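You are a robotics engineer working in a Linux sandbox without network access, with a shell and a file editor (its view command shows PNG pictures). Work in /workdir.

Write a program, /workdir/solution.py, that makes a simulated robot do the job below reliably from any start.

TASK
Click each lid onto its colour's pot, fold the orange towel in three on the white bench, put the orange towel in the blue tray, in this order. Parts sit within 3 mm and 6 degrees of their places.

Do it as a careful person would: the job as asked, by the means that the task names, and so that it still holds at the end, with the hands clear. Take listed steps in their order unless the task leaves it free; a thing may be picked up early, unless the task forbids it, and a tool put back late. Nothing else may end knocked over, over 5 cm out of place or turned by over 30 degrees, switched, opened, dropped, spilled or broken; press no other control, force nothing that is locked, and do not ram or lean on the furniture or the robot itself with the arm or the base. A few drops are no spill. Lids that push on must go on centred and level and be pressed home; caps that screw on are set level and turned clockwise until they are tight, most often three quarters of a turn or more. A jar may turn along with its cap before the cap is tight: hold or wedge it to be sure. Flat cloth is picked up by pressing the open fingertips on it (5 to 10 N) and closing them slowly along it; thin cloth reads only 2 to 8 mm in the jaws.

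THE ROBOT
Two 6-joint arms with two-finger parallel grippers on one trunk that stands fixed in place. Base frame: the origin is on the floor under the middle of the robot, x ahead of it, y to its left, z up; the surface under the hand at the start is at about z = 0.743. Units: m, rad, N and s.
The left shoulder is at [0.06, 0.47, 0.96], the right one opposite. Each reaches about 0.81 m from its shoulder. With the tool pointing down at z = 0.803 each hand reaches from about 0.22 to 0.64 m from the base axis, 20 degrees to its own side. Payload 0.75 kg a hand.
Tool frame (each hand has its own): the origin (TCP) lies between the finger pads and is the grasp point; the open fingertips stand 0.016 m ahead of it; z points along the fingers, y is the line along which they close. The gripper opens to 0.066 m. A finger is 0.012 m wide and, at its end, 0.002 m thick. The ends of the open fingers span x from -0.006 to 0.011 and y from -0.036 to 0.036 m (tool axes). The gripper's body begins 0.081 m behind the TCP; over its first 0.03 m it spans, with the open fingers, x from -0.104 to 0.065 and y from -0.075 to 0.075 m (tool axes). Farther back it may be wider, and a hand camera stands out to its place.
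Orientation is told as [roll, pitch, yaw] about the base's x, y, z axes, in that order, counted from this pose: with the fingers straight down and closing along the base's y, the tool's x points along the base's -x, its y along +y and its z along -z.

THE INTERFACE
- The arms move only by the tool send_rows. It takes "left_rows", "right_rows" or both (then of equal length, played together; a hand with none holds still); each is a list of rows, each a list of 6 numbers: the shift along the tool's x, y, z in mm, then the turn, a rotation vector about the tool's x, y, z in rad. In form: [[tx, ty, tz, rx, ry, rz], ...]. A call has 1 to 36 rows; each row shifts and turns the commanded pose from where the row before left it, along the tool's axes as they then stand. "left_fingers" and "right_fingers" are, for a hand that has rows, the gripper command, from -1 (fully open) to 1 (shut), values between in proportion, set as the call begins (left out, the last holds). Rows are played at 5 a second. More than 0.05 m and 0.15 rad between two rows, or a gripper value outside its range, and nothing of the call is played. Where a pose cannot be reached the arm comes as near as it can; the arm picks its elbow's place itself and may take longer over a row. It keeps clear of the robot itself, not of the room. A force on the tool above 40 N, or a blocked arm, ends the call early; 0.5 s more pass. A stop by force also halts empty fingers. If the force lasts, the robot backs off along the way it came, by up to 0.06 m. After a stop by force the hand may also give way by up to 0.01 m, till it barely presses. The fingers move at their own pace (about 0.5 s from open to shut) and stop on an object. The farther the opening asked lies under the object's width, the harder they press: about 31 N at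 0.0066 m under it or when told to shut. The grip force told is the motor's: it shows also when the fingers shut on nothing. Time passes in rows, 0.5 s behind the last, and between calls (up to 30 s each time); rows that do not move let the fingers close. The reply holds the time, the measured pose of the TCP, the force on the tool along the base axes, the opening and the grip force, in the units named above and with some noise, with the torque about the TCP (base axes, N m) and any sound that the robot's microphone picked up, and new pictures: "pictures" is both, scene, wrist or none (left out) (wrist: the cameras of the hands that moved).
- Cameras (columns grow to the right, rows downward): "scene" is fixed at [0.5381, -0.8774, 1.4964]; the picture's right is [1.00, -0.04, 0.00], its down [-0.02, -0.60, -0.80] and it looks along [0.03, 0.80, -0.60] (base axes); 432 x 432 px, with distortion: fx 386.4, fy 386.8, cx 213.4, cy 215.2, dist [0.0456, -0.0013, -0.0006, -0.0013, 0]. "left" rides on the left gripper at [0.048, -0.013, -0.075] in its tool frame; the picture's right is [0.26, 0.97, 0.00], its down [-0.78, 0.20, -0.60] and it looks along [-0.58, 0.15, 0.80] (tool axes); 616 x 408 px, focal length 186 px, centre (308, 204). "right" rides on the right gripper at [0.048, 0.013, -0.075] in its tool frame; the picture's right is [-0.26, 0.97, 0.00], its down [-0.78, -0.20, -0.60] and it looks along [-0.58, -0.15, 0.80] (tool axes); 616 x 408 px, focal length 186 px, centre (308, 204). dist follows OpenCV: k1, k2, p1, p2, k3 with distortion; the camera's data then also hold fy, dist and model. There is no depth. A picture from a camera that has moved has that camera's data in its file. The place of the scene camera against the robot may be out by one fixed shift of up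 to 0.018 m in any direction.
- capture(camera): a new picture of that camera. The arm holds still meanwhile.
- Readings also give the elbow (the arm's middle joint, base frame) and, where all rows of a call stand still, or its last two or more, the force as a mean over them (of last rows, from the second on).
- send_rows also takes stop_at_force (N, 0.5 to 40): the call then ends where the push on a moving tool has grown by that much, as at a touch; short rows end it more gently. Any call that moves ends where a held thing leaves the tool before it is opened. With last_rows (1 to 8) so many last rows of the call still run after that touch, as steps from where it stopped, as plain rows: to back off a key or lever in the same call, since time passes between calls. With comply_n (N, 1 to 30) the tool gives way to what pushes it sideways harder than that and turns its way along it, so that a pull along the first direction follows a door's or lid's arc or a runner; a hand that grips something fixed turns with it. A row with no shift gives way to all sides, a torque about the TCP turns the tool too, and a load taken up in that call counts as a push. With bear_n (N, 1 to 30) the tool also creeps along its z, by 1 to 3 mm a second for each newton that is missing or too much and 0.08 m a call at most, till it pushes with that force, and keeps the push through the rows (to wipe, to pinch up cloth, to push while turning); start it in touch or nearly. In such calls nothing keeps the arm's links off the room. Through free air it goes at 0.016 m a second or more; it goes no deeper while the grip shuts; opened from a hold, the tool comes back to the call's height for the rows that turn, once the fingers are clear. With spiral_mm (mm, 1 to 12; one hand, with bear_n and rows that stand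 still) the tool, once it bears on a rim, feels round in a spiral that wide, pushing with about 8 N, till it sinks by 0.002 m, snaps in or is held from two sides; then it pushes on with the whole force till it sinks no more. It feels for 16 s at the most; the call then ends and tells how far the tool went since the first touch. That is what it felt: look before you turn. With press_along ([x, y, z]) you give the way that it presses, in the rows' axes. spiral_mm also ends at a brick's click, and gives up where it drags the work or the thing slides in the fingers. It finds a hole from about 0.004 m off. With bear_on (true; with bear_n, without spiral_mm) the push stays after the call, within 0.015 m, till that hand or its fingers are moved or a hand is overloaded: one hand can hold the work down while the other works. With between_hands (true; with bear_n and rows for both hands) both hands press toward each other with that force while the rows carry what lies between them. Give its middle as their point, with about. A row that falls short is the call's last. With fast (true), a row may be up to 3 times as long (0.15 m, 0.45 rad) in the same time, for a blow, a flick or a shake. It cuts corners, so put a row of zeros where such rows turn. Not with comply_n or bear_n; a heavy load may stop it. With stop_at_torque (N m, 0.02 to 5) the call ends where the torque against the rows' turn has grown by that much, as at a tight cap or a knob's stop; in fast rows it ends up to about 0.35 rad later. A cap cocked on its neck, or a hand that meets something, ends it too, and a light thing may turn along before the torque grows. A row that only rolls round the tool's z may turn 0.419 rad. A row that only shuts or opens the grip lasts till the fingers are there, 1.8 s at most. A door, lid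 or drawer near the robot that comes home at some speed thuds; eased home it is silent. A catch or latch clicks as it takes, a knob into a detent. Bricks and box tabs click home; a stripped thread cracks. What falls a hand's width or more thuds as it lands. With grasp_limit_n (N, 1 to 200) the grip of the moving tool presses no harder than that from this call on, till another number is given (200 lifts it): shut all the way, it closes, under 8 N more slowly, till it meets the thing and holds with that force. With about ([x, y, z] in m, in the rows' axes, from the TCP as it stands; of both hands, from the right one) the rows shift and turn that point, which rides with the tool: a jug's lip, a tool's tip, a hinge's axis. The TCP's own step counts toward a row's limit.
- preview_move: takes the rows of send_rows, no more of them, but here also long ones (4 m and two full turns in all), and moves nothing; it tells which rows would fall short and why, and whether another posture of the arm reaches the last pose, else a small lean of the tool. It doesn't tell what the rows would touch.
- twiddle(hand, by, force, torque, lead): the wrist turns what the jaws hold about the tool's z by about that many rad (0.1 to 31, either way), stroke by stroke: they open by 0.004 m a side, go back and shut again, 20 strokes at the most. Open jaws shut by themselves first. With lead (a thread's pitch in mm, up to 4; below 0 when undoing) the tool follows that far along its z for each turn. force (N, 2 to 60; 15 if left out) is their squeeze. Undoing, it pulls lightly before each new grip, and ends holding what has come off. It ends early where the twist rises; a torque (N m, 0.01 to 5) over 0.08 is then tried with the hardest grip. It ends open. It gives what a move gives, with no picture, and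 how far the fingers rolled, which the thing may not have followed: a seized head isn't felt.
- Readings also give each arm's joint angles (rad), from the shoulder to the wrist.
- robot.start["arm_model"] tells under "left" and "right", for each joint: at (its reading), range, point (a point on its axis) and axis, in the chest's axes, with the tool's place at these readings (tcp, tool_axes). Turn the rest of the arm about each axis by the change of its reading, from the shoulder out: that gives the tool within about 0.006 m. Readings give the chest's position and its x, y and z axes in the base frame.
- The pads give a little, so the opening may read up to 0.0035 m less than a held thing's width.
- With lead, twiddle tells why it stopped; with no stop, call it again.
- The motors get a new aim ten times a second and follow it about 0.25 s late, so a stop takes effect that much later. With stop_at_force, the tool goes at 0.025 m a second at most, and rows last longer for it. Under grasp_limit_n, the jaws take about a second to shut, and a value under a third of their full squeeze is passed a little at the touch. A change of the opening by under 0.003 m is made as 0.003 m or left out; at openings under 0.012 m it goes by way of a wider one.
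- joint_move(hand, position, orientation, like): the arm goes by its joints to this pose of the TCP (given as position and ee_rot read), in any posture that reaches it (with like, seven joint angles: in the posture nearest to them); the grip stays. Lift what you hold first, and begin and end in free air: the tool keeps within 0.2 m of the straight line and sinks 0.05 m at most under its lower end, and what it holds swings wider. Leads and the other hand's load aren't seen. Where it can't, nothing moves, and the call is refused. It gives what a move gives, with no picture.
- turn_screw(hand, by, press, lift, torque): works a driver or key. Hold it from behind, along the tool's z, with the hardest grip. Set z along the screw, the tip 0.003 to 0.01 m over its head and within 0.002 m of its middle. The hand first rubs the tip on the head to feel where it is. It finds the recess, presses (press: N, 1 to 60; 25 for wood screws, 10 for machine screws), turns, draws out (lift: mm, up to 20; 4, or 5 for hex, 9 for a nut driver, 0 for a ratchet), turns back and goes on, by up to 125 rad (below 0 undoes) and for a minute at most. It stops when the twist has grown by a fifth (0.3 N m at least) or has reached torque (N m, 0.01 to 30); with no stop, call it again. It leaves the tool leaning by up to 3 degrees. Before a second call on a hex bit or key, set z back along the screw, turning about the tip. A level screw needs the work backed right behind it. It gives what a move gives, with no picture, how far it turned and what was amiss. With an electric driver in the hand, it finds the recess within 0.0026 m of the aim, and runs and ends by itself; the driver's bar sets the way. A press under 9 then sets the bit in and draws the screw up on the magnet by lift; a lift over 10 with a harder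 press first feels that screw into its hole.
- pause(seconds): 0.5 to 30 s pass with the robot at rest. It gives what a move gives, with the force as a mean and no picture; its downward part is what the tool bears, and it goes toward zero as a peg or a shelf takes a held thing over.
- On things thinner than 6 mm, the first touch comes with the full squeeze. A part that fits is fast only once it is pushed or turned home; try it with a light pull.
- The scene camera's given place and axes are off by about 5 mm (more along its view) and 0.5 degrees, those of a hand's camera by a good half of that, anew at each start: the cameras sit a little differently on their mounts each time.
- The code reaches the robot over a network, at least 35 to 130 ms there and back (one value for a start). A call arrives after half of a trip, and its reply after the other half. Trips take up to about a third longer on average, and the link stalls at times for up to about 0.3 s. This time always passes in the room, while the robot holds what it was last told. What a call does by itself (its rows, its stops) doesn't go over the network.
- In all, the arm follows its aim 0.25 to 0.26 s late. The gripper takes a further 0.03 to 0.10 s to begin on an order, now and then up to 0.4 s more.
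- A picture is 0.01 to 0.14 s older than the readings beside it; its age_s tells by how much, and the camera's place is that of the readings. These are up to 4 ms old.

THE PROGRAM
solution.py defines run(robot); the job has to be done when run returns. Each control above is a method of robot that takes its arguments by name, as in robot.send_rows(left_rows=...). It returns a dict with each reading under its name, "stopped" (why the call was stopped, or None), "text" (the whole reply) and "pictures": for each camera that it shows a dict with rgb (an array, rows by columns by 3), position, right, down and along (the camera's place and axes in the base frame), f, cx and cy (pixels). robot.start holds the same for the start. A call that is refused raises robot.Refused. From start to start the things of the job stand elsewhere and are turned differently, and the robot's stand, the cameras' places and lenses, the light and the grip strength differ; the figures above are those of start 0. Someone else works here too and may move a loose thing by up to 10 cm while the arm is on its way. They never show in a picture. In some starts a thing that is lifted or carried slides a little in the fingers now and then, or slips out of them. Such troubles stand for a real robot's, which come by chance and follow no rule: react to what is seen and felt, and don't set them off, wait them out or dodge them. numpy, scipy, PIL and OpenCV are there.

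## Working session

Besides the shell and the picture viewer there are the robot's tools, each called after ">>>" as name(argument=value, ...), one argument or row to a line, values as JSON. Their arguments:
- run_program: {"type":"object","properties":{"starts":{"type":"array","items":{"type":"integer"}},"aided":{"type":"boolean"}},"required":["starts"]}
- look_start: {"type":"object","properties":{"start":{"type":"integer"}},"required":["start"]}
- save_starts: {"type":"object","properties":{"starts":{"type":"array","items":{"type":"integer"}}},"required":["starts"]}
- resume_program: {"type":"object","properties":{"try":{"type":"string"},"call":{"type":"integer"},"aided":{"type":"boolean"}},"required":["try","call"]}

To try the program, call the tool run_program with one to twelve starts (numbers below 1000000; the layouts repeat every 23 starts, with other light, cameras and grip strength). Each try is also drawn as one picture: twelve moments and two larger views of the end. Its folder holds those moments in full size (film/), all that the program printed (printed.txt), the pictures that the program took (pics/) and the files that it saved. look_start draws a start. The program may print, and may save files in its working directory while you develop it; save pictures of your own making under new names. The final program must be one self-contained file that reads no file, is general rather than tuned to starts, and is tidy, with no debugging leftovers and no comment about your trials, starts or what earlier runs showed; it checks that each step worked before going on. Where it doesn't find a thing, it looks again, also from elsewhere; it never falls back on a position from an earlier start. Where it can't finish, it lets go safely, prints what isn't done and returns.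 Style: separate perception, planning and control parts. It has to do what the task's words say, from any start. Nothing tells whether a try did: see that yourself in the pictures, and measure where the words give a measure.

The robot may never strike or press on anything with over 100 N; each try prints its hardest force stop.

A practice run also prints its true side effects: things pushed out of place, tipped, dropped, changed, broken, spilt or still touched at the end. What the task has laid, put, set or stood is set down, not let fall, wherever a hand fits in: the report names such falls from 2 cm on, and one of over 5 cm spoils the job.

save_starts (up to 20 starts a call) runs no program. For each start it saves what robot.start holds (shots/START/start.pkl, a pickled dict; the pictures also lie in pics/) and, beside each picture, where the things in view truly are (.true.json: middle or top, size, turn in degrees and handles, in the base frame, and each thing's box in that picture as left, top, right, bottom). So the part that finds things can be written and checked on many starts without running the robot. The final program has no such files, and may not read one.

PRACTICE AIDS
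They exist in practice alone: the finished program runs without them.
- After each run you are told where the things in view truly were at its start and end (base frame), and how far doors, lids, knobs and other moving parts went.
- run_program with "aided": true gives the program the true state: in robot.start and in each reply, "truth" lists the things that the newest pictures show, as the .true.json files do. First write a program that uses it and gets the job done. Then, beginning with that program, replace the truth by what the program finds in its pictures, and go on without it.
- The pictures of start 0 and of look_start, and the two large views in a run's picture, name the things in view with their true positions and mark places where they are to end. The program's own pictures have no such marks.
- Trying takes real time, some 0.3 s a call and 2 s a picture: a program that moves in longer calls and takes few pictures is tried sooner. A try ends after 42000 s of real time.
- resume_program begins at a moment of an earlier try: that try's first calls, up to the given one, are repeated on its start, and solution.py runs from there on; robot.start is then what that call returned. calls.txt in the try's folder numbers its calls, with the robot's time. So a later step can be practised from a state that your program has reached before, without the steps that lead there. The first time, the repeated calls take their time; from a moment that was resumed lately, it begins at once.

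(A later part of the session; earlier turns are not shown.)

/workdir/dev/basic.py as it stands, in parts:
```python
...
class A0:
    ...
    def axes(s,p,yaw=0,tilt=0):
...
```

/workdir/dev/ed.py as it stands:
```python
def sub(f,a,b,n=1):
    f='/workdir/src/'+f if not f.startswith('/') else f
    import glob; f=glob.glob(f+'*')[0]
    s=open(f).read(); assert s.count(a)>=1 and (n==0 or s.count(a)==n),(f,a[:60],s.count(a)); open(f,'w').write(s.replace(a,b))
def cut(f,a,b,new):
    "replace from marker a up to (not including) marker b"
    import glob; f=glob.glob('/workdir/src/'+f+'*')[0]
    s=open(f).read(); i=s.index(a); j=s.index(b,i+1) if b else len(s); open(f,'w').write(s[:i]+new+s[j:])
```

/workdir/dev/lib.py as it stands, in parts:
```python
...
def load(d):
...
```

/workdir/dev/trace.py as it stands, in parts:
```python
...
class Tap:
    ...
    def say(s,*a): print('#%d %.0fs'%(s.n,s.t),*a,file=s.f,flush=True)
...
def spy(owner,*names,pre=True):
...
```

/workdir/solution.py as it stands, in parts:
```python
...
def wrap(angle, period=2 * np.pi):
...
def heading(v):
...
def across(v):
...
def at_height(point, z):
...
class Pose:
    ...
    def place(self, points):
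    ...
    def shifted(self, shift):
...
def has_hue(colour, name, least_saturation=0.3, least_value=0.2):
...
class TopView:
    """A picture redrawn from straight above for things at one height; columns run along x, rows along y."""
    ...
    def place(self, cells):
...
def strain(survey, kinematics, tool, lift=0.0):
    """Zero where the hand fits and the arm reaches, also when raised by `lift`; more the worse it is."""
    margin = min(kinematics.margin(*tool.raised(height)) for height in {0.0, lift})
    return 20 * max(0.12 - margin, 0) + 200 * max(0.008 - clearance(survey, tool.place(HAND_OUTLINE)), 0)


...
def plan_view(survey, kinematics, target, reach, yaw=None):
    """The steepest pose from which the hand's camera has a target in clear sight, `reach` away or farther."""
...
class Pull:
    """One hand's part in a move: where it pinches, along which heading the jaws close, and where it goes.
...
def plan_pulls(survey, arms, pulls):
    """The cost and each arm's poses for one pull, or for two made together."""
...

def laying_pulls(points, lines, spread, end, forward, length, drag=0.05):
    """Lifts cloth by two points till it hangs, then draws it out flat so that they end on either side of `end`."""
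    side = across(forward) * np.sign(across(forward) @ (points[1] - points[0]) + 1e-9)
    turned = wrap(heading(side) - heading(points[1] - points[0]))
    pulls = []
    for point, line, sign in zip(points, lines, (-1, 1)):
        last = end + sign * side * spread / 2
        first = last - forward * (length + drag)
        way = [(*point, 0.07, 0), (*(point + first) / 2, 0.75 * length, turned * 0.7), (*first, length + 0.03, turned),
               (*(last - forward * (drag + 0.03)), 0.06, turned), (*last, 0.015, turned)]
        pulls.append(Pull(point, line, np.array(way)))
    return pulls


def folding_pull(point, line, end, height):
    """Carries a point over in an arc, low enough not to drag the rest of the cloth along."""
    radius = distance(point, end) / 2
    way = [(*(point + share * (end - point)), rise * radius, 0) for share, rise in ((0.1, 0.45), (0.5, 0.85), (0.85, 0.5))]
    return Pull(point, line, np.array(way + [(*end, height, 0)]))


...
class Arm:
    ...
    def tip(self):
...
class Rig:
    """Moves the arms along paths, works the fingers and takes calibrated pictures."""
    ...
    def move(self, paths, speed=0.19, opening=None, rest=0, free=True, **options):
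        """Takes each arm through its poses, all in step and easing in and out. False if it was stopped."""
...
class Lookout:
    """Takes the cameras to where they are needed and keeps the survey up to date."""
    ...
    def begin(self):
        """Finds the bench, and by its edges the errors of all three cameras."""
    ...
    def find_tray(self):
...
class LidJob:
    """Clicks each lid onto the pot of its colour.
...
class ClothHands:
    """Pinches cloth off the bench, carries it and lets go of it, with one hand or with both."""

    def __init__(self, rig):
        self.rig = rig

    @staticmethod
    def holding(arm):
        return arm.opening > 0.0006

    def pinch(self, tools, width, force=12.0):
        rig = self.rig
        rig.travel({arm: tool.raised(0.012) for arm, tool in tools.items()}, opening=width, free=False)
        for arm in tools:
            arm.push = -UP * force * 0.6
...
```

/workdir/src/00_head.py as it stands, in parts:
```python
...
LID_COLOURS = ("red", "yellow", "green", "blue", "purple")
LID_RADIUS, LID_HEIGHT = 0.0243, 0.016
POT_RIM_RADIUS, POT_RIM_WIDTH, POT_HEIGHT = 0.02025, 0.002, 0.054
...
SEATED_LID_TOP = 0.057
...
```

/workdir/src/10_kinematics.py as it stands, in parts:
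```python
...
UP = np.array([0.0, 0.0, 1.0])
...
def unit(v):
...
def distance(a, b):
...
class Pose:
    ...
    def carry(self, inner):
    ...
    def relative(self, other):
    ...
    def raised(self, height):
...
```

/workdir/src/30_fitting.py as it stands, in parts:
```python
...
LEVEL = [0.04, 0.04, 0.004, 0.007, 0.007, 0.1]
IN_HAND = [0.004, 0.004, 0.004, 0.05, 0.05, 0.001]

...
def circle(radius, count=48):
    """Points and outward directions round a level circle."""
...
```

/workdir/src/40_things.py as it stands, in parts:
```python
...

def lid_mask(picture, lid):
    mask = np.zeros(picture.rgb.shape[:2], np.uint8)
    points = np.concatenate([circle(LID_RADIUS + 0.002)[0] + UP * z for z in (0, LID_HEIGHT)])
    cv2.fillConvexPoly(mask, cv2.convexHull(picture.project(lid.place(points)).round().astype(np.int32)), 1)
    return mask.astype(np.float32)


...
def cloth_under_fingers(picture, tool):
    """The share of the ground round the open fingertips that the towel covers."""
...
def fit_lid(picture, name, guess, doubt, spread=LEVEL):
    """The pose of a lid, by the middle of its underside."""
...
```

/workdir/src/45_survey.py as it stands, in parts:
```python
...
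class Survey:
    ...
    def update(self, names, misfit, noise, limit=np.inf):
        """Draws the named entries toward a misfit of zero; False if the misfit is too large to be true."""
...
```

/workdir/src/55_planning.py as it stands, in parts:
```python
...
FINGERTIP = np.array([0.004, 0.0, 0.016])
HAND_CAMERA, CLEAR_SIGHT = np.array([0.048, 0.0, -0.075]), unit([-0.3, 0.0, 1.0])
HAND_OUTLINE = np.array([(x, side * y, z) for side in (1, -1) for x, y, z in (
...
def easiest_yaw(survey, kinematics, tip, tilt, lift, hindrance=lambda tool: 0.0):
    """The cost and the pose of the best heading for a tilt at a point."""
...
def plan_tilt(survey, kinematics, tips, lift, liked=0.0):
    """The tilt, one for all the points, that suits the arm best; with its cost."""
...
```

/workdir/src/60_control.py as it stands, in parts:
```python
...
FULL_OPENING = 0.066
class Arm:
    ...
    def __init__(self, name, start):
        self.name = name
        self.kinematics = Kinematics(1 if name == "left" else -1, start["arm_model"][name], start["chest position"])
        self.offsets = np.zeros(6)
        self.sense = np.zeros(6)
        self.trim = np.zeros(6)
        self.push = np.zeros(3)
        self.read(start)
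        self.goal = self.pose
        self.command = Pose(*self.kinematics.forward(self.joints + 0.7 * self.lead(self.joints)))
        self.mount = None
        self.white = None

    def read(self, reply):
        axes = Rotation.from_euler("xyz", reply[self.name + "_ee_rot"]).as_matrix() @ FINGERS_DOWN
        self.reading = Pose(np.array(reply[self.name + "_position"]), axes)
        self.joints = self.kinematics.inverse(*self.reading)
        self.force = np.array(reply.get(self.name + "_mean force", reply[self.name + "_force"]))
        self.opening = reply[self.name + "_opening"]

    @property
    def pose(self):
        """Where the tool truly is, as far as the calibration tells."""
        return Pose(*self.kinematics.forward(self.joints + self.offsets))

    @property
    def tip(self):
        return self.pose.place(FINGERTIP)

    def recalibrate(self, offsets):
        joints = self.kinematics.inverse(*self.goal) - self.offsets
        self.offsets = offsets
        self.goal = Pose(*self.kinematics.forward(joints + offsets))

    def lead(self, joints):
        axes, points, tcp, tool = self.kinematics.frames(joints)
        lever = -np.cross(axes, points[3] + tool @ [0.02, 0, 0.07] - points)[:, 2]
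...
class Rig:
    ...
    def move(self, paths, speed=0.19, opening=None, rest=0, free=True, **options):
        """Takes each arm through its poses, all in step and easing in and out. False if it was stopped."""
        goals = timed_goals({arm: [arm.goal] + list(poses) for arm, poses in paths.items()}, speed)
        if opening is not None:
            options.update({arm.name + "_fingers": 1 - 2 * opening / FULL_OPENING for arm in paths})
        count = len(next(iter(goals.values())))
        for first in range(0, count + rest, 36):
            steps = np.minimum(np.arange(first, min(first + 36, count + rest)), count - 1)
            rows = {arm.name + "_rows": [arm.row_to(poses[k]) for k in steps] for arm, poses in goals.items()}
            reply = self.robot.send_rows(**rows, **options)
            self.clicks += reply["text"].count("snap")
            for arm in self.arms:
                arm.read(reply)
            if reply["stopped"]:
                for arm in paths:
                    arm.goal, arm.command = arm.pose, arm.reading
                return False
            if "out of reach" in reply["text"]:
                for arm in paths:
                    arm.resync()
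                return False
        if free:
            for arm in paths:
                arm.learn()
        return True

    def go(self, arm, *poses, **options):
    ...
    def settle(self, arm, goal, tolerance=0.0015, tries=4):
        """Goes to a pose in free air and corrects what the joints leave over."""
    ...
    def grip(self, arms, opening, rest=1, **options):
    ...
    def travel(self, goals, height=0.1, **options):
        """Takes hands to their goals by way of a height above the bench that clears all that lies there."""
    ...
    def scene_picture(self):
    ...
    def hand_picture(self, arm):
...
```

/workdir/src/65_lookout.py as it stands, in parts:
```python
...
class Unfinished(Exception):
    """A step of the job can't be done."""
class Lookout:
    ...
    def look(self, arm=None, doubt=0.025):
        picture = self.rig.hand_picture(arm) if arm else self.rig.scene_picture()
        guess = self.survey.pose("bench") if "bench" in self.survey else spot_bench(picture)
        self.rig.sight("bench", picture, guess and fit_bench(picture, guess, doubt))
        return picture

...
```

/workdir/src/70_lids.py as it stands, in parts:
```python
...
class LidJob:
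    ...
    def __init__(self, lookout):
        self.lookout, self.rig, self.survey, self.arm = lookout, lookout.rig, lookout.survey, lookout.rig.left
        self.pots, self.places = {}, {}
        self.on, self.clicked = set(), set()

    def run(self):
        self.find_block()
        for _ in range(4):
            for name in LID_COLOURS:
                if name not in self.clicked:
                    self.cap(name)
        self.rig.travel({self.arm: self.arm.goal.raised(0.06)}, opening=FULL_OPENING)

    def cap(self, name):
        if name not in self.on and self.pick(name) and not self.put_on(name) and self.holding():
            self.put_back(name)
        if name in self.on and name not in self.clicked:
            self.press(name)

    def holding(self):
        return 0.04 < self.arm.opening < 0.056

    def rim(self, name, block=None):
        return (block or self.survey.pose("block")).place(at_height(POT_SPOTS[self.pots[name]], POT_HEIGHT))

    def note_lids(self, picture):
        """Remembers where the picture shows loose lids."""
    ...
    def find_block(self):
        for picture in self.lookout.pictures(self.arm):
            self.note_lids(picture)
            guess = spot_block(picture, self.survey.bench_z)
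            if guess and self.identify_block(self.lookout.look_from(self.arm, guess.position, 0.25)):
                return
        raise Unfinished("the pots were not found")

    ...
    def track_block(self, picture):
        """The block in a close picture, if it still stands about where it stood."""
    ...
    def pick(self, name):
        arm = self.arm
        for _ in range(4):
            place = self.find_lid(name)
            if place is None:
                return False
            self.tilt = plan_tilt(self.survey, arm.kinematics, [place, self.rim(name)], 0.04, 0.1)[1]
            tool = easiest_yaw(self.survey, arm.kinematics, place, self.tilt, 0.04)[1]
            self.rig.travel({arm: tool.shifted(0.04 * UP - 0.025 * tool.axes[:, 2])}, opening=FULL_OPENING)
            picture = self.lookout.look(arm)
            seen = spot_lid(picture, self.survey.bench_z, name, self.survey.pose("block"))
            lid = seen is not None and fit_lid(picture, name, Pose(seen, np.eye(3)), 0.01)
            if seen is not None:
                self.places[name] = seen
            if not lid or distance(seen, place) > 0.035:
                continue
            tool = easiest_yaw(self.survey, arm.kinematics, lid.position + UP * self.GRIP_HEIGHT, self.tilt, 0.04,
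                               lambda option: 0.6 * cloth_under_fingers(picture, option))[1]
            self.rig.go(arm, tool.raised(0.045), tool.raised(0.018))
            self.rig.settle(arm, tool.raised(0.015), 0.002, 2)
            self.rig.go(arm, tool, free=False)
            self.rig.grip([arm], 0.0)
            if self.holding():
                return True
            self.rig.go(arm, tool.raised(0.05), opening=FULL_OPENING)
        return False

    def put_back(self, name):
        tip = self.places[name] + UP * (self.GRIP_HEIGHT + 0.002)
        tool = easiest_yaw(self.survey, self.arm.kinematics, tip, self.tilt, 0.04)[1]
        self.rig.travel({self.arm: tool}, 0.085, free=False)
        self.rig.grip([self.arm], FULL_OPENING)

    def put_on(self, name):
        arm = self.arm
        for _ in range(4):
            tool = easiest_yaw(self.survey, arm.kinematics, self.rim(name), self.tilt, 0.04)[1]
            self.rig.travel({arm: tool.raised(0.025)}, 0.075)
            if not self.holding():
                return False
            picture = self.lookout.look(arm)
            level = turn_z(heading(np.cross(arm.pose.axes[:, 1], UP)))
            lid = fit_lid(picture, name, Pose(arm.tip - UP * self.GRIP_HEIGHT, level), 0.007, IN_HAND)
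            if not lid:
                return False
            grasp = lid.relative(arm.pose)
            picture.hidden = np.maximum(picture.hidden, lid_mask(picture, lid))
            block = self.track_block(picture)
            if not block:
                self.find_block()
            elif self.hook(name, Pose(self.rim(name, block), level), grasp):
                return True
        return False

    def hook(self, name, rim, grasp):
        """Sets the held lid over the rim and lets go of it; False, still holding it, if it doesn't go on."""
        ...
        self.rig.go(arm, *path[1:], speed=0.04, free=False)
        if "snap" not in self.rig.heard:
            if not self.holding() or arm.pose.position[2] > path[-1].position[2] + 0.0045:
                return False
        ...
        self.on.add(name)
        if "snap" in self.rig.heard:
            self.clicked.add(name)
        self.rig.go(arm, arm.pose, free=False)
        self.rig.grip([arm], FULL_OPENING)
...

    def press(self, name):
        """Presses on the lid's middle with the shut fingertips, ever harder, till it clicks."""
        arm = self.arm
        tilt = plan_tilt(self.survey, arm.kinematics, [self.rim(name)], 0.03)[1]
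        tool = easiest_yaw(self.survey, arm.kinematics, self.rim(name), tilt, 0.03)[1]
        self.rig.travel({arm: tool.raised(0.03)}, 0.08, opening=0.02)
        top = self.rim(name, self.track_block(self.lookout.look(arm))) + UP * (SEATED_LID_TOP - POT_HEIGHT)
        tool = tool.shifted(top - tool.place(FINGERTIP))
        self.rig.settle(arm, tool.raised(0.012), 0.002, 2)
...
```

View /workdir/view/a.jpg

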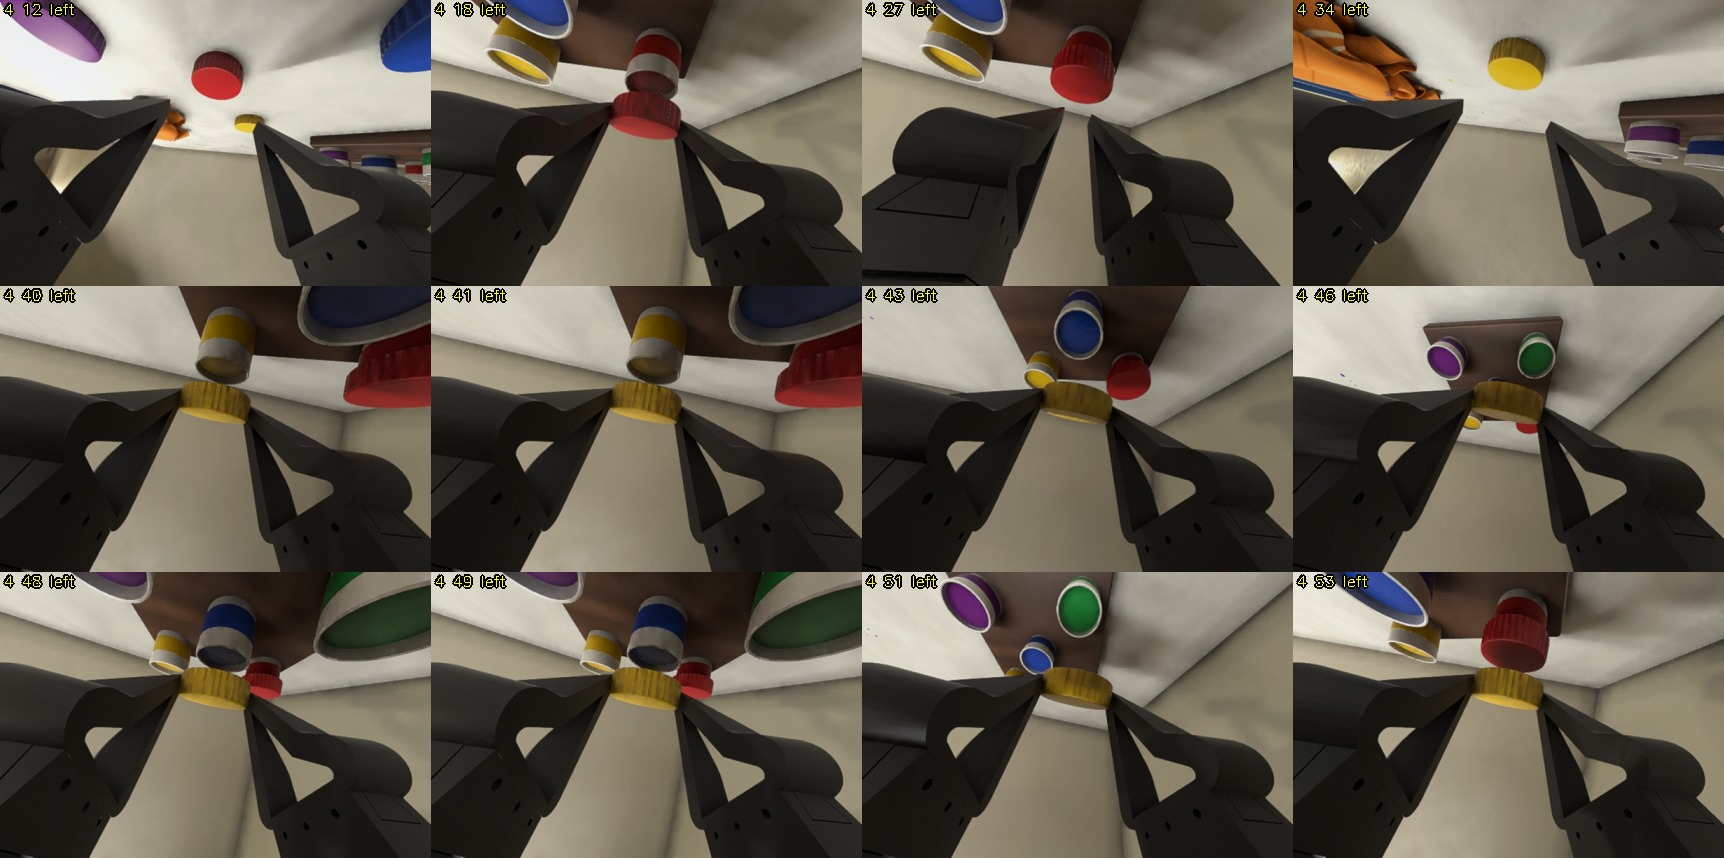

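```bash
cd /workdir/dev && cat > t.py <<'E'
from ed import *
sub('60_','''    def recalibrate(self''','''    @property
    def holds_lid(self):
        return 0.042 < self.opening < 0.056 and self.shut

    @property
    def holds_cloth(self):
        return self.opening > 0.0006 and self.shut

    def recalibrate(self''')
sub('60_','''        self.push = np.zeros(3)
        self.read''','''        self.push = np.zeros(3)
        self.shut = False
        self.read''')
sub('60_','''            options.update({arm.name + "_fingers": 1 - 2 * opening / FULL_OPENING for arm in paths})
''','''            for arm in paths:
                options[arm.name + "_fingers"], arm.shut = 1 - 2 * opening / FULL_OPENING, opening == 0
''')
sub('65_','''        picture = self.rig.hand_picture(arm) if arm else self.rig.scene_picture()
''','''        picture = self.rig.hand_picture(arm) if arm else self.rig.scene_picture()
        if arm and arm.holds_lid:
            picture.hidden = np.maximum(picture.hidden, lid_mask(picture, arm.pose.carry(arm.load), 0.007))
''')
sub('60_','''        self.shut = False
''','''        self.shut, self.load = False, None
''')
sub('40_','''def lid_mask(picture, lid):''','''def lid_mask(picture, lid, margin):''')
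sub('40_','''circle(LID_RADIUS + 0.002)[0] + UP * z for z in (0, LID_HEIGHT)])''','''circle(LID_RADIUS + margin)[0] + UP * z for z in (-margin / 2, LID_HEIGHT + margin)])''')
sub('55_','unit([-0.3, 0.0, 1.0])','unit([-0.13, 0.0, 1.0])')
s=open('../src/70_lids.py').read().replace('self.holding()','self.arm.holds_lid');open('../src/70_lids.py','w').write(s)
cut('70_','''    def run(self):''','''    def rim(self''','''    def run(self):
        self.find_block()
        for _ in range(4):
            for name in LID_COLOURS:
                if name not in self.clicked:
                    self.cap(name)
        loose = [name for name in LID_COLOURS if name not in self.clicked]
        if loose:
            raise Unfinished("these lids are not clicked on: " + ", ".join(loose))

    def cap(self, name):
        self.rig.clicks = 0
        if (self.lift_off(name) or self.pick(name)) and not self.put_on(name) and self.arm.holds_lid:
            self.put_back(name)
        for _ in range(2):
            if name in self.on and not self.rig.clicks:
                self.press(name)
        if name in self.on and self.rig.clicks:
            self.clicked.add(name)

''')
sub('70_','guess.position, 0.25)','guess.position, 0.33)')
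cut('70_','''            if not lid or distance(seen, place) > 0.035:''','''    def put_back''','''            if lid and distance(seen, place) < 0.035 and self.grasp(lid, picture):
                return True
        return False

    def lift_off(self, name):
        """Takes up again a lid that lies on its pot without having clicked."""
        if name not in self.on:
            return False
        self.tilt = plan_tilt(self.survey, self.arm.kinematics, [self.rim(name)], 0.04, 0.1)[1]
        self.hover(name, self.tilt, opening=FULL_OPENING)
        picture = self.lookout.look(self.arm)
        guess = Pose(self.rim(name, self.track_block(picture)) - UP * 0.006, np.eye(3))
        lid = fit_lid(picture, name, guess, 0.012, PERCHED)
        self.on.discard(name)
        return bool(lid) and distance(lid.position, guess.position) < 0.02 and self.grasp(lid, picture)

    def grasp(self, lid, picture):
        arm = self.arm
        tool = easiest_yaw(self.survey, arm.kinematics, lid.position + UP * self.GRIP_HEIGHT, self.tilt, 0.04,
                           lambda option: 0.6 * cloth_under_fingers(picture, option))[1]
        self.rig.go(arm, tool.raised(0.045), tool.raised(0.018))
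        self.rig.settle(arm, tool.raised(0.015), 0.002, 2)
        self.rig.go(arm, tool, free=False)
        self.rig.grip([arm], 0.0)
        arm.load = tool.relative(lid)
        if not arm.holds_lid:
            self.rig.grip([arm], FULL_OPENING)
            self.rig.go(arm, tool.raised(0.05))
        return arm.holds_lid

    def hover(self, name, tilt, **options):
        """Goes over a pot, the higher the more the hand leans, so that its camera looks down on the rims."""
        tool = easiest_yaw(self.survey, self.arm.kinematics, self.rim(name), tilt, 0.04)[1]
        self.rig.travel({self.arm: tool.raised(0.025 + 0.06 * tilt ** 2)}, 0.075, **options)
        return tool

''')
sub('70_','''            tool = easiest_yaw(self.survey, arm.kinematics, self.rim(name), self.tilt, 0.04)[1]
            self.rig.travel({arm: tool.raised(0.025)}, 0.075)
            if not self.arm.holds_lid:
                return False
            picture = self.lookout.look(arm)
''','''            self.hover(name, self.tilt)
            if not arm.holds_lid:
                return False
            picture = self.rig.hand_picture(arm)
''')
sub('70_','''            grasp = lid.relative(arm.pose)
            picture.hidden = np.maximum(picture.hidden, lid_mask(picture, lid))''','''            grasp = lid.relative(arm.pose)
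            picture.hidden = np.maximum(picture.hidden, lid_mask(picture, lid, 0.002))''')
sub('70_','''        if "snap" not in self.rig.heard:
            if not self.arm.holds_lid or''','''        if not self.rig.clicks:
            if not arm.holds_lid or''')
sub('70_','''        if "snap" in self.rig.heard:
            self.clicked.add(name)
''','',2)
sub('70_','"snap" in self.rig.heard','self.rig.clicks')
sub('70_','''        tilt = plan_tilt(self.survey, arm.kinematics, [self.rim(name)], 0.03)[1]
        tool = easiest_yaw(self.survey, arm.kinematics, self.rim(name), tilt, 0.03)[1]
        self.rig.travel({arm: tool.raised(0.03)}, 0.08, opening=0.02)
        top = self.rim(name, self.track_block(self.lookout.look(arm))) + UP * (SEATED_LID_TOP - POT_HEIGHT)
''','''        tool = self.hover(name, plan_tilt(self.survey, arm.kinematics, [self.rim(name)], 0.04)[1], opening=0.02)
        block = self.track_block(self.lookout.look(arm))
        if not block:
            return self.find_block()
        top = self.rim(name, block) + UP * (SEATED_LID_TOP - POT_HEIGHT)
''')
sub('70_','''        self.on, self.clicked = set(), set()
''','''        self.on, self.clicked = set(), set()
        self.tilt = 0.0
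''')
sub('30_','''IN_HAND =''','''PERCHED = [0.01, 0.01, 0.004, 0.15, 0.15, 0.001]
IN_HAND =''')
E
python3 t.py; sed -n 130,200p ../src/70_lids.py
```

```text
    def put_back(self, name):
        tip = self.places[name] + UP * (self.GRIP_HEIGHT + 0.002)
        tool = easiest_yaw(self.survey, self.arm.kinematics, tip, self.tilt, 0.04)[1]
        self.rig.travel({self.arm: tool}, 0.085, free=False)
        self.rig.grip([self.arm], FULL_OPENING)

    def put_on(self, name):
        arm = self.arm
        for _ in range(4):
            self.hover(name, self.tilt)
            if not arm.holds_lid:
                return False
            picture = self.rig.hand_picture(arm)
            level = turn_z(heading(np.cross(arm.pose.axes[:, 1], UP)))
            lid = fit_lid(picture, name, Pose(arm.tip - UP * self.GRIP_HEIGHT, level), 0.007, IN_HAND)
            if not lid:
                return False
            grasp = lid.relative(arm.pose)
            picture.hidden = np.maximum(picture.hidden, lid_mask(picture, lid, 0.002))
            block = self.track_block(picture)
            if not block:
                self.find_block()
            elif self.hook(name, Pose(self.rim(name, block), level), grasp):
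                return True
        return False

    def hook(self, name, rim, grasp):
        """Sets the held lid over the rim and lets go of it; False, still holding it, if it doesn't go on."""
        arm = self.arm
        path = [rim.carry(Pose(np.array([ahead, 0, up]), turn_y(-tipped))).carry(grasp) for ahead, up, tipped in self.HOOK]
        self.rig.settle(arm, path[0])
        self.rig.go(arm, *path[1:], speed=0.04, free=False)
        if not self.rig.clicks:
            if not arm.holds_lid or arm.pose.position[2] > path[-1].position[2] + 0.0045:
                return False
            self.rig.go(arm, arm.pose.raised(path[-1].position[2] - arm.pose.position[2] - 0.008), free=False)
        self.on.add(name)
        self.rig.go(arm, arm.pose, free=False)
        self.rig.grip([arm], FULL_OPENING)
        self.rig.go(arm, arm.goal.raised(0.04))
        return True

    def press(self, name):
        """Presses on the lid's middle with the shut fingertips, ever harder, till it clicks."""
        arm = self.arm
        tool = self.hover(name, plan_tilt(self.survey, arm.kinematics, [self.rim(name)], 0.04)[1], opening=0.02)
        block = self.track_block(self.lookout.look(arm))
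        if not block:
            return self.find_block()
        top = self.rim(name, block) + UP * (SEATED_LID_TOP - POT_HEIGHT)
        tool = tool.shifted(top - tool.place(FINGERTIP))
        self.rig.settle(arm, tool.raised(0.012), 0.002, 2)
        self.rig.go(arm, tool, free=False)
        for force in (14, 22, 28, 33, 37, 40):
            if self.rig.clicks or np.linalg.norm(arm.force) > 35:
                break
            arm.push = -UP * force
            self.rig.go(arm, tool.raised(arm.pose.position[2] - tool.position[2] - 0.0005), free=False, rest=1)
        arm.push = np.zeros(3)
        self.rig.go(arm, tool.raised(0.04))
```

```bash
cd /workdir/dev && cat > t.py <<'E'
from ed import *
cut('75_','''    @staticmethod''',None,'''    def pinch(self, tools, width, force=9.0):
        rig = self.rig
        if not rig.travel({arm: tool.raised(0.02) for arm, tool in tools.items()}, opening=width):
            return False
        for arm in tools:
            arm.push = -UP * force
        rig.move({arm: [tool.raised(0.002)] for arm, tool in tools.items()}, free=False)
        rig.grip(tools, 0.0)
        for arm in tools:
            arm.push = np.zeros(3)
        rig.move({arm: [tool.raised(0.02)] for arm, tool in tools.items()})
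        return all(arm.holds_cloth for arm in tools)

    def carry(self, paths, speed=0.15):
        return self.rig.move(paths, speed=speed, free=False) and all(arm.holds_cloth for arm in paths)

    def let_go(self, arms, away=np.zeros(2)):
        self.rig.grip(arms, 0.03, rest=0)
        self.rig.move({arm: [arm.goal.shifted(at_height(away, 0.01)), arm.goal.shifted(at_height(away, 0.08))]
                       for arm in arms})


''')
sub('55_','20 * max(0.12 - margin, 0)','20 * max(0.09 - margin, 0)')
cut('57_','''def laying_pulls''','''def folding_pull''','''def laying_pulls(points, lines, spread, end, forward, length, drag=0.05):
    """Lifts cloth by two points till it hangs, then draws it out flat so that they end on either side of `end`."""
    side = across(forward) * np.sign(across(forward) @ (points[1] - points[0]) + 1e-9)
    turned = wrap(heading(side) - heading(points[1] - points[0]))
    pulls = []
    for point, line, sign in zip(points, lines, (-1, 1)):
        last = end + sign * side * spread / 2
        first = last - forward * (length + drag + 0.02)
        way = [(*point, 0.09, 0), (*(point + first) / 2, 0.8 * length, turned * 0.7), (*first, length + 0.06, turned),
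               (*(first + forward * 0.03), length - 0.01, turned),
               (*(last - forward * (drag + 0.03)), 0.05, turned), (*last, 0.012, turned)]
        pulls.append(Pull(point, line, np.array(way)))
    return pulls


''')
E
python3 t.py; cat >> trace.py <<'E'
import os
START=int(os.getcwd().split('start')[-1].split('_')[0]) if 'start' in os.getcwd() else 0
def _plain(v): return ('Pose',v.position,v.axes) if isinstance(v,Pose) else v
def checkpoint(rig,tag):
    st=dict(survey=vars(rig.survey),white=rig.scene_white,arms=[{k:_plain(v) for k,v in vars(a).items() if k!='kinematics'} for a in rig.arms],start={k:v for k,v in TAP.start.items() if k!='pictures'})
    pickle.dump(st,open('state%d.pkl'%TAP.n,'wb'));TAP.say('CHECKPOINT',tag)
def restore(robot,path):
    st=pickle.load(open(path,'rb'));robot.start=st['start'];robot.n=int(path.split('state')[-1][:-4]);rig=Rig(robot);vars(rig.survey).update(st['survey']);rig.scene_white=st['white']
    for a,d in zip(rig.arms,st['arms']): vars(a).update({k:Pose(*v[1:]) if isinstance(v,tuple) and v[0]=='Pose' else v for k,v in d.items()})
    return rig
E
cat > exp8.py <<'E'
spy(LidJob,'hook','put_back','find_block','lift_off');spy(ClothHands,'carry',pre=False)
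_mv=Rig.move
def mv(s,paths,**k):
    r=_mv(s,paths,**k)
    if any(a.push.any() for a in paths): TAP.say('   ',*['%s z %.1f F %s op %.4f'%(a.name[0],(a.tip[2]-s.survey.bench_z)*1000,a.force.round(),a.opening) for a in paths])
    return r
def run(robot):
    robot=Tap(robot); rig=Rig(robot); lo=Lookout(rig); lo.begin(); lo.find_tray(); j=LidJob(lo)
    try: j.run()
    except Unfinished as e: print(e)
    Rig.move=mv
    L,R=rig.arms;S=rig.survey;H=ClothHands(rig);say=robot.say
    B=S.pose('bench');u=B.axes[:2,0];v=B.axes[:2,1]
    tr=B.local(S.pose('tray').position);ymid=max(tr[1]+.105+.18,min(B.local([.45,0,0])[1],B.local(S.pose('block').position)[1]-.12-.17))
    mid=B.place([-.35+.22,ymid,0]);V={}
    def see(tag,c=mid):
        rig.travel({a:plan_view(S,a.kinematics,c+[0,.13*a.kinematics.side,0],.38) if a is R or c is mid else a.goal for a in rig.arms},opening=.066)
        V['v']=[TopView(lo.look(a),S.bench_z+.003) for a in (L,R)];lo.look();robot.capture(camera='right')
        t=robot.T('orange towel');C=np.array(t['own_corners']);say('SEE',tag,t['lies_open'],round(t['top_z']-S.bench_z,3),(C-[0,0,S.bench_z]).round(3).tolist(),[round(distance(C[i],C[i-1]),3) for i in range(4)])
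        robot.pause(seconds=.5);checkpoint(rig,tag)
        return C[:,:2]
    def local(p):
        pts=np.concatenate([w.grid[(np.linalg.norm(w.grid-p,axis=-1)<.035)&has_hue(w.colour,'orange')&w.seen] for w in V['v']])
        return (unit(pts.mean(0)-p) if len(pts) else u),len(pts)/2/(np.pi*17.5**2)
    def pinch(paths,w,force):
        ok=H.pinch({a:p[0] for a,p in paths.items()},w,force);say('PINCH',ok,w,force,[(a.name[0],a.opening,round(np.degrees(np.arccos(-p[0].axes[2,2])))) for a,p in paths.items()]);return ok
    def do(plan,w=.035,away=np.zeros(2),force=9,peek=None):
        cost,paths=plan;say('cost',cost)
        if cost>12: return
        for t in range(2):
            if pinch(paths,w,force+7*t):
                if peek:
                    H.carry({a:p[1:peek] for a,p in paths.items()});rig.scene_picture();rig.hand_picture(L)
                H.carry({a:p[peek or 1:] for a,p in paths.items()})
                for a in paths: rig.hand_picture(a)
                H.let_go(paths,away);return
            rig.grip(paths,w)
        H.let_go(paths)
    for k in range(4):
        C=see('lay%d'%k);d=[distance(C[i],C[i-1]) for i in range(4)]
        if k==3 or min(d[0],d[2])>.365 and min(d[1],d[3])>.275: break
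        a,b=(3,2) if k==0 else min(((0,1),(3,2)),key=lambda e:sum(abs(local(C[i])[1]-.25) for i in e))
        say('edge',a,b,[round(local(c)[1],2) for c in C])
        pts=np.array([C[i]+local(C[i])[0]*.02 for i in(a,b)]);ln=[heading(local(C[i])[0]) for i in(a,b)]
        opts=[(plan_pulls(S,rig.arms,laying_pulls(pts,ln,.25 if k else .22,B.place([-.35+x,ymid,0])[:2],f,.365,dr)),f) for f,x,dr in((u,.395,.02),(-u,.04,.05))]
        say([o[0][0] for o in opts]);plan,f=min(opts,key=lambda o:o[0][0]);say('dir',f)
        do(plan,away=f*.02,peek=4)
    o=np.argsort(C@u);near,far=C[o[:2]],C[o[2:]];near=near[np.argsort(near@v)];far=far[np.argsort(far@v)]
    if START%3==0:
        rng=np.random.default_rng(START)
        for k in range(8):
            if k: 
                robot.capture(camera='scene');C=np.array(robot.T('orange towel')['own_corners'])[:,:2];o=np.argsort(C@u);near,far=C[o[:2]],C[o[2:]];near=near[np.argsort(near@v)];far=far[np.argsort(far@v)]
            A,f=((near,u),(far,-u))[k%2];w=rng.choice([.02,.035,.05]);F=rng.choice([3,9,16]);ins=rng.choice([.005,.015,.03]);dg=rng.choice([0,1]);say('TEST',k%2,w,F,ins,dg)
            cost,paths=plan_pulls(S,rig.arms,[Pull(p+f*ins+v*sg*max(ins,.015),heading(f+v*sg*dg),np.zeros((0,4))) for p,sg in zip(A,(1,-1))])
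            if cost>6: continue
            pinch(paths,w,F)
            for a in paths: rig.hand_picture(a)
            rig.move({a:[p[0].shifted(at_height(-f*.006+v*.004*a.kinematics.side,.012))] for a,p in paths.items()});H.let_go(paths,-f*.02)
        return
    for k,(A,Z) in enumerate(((far,near),(near,far))):
        f=unit(Z.mean(0)-A.mean(0));e=unit(A[1]-A[0]);Ln=distance(Z.mean(0),A.mean(0));pulls=[]
        for p,sg in zip(A,(1,-1)):
            q=p+f*.012+e*sg*.018;pulls.append(folding_pull(q,heading(f+e*sg*(START%2)),q+f*(Ln*2/3-.024-.012*(1-k)),.015+.005*k))
        do(plan_pulls(S,rig.arms,pulls),away=f*.02);C=see('fold%d'%k)
    m=(near.mean(0)+far.mean(0))/2;e=across(unit(far.mean(0)-near.mean(0)));p=m-e*.11
    T=S.pose('tray');sg=1 if START%4<2 else -1;w=lambda x,h,t:(*T.place([x*sg,0,0])[:2],h,t*sg)
    do(plan_pulls(S,[R],[Pull(p,heading(e)+(START%3-1)*np.pi/2,np.array([(*p,.07,0),(*(p+e*.03),.32,-.3),w(.15,.33,-1.57),w(.12,.25,-1.57),w(-.07,.06,-1.57),w(-.115,.025,-1.57)]))]),.055,-u*.01*sg,12,peek=3)
    see('tray',T.position+[0,.13,0])
E
cd .. && cat src/*.py dev/trace.py dev/exp8.py > solution.py && python3 -c "import solution"
```

```text
(no output)
```

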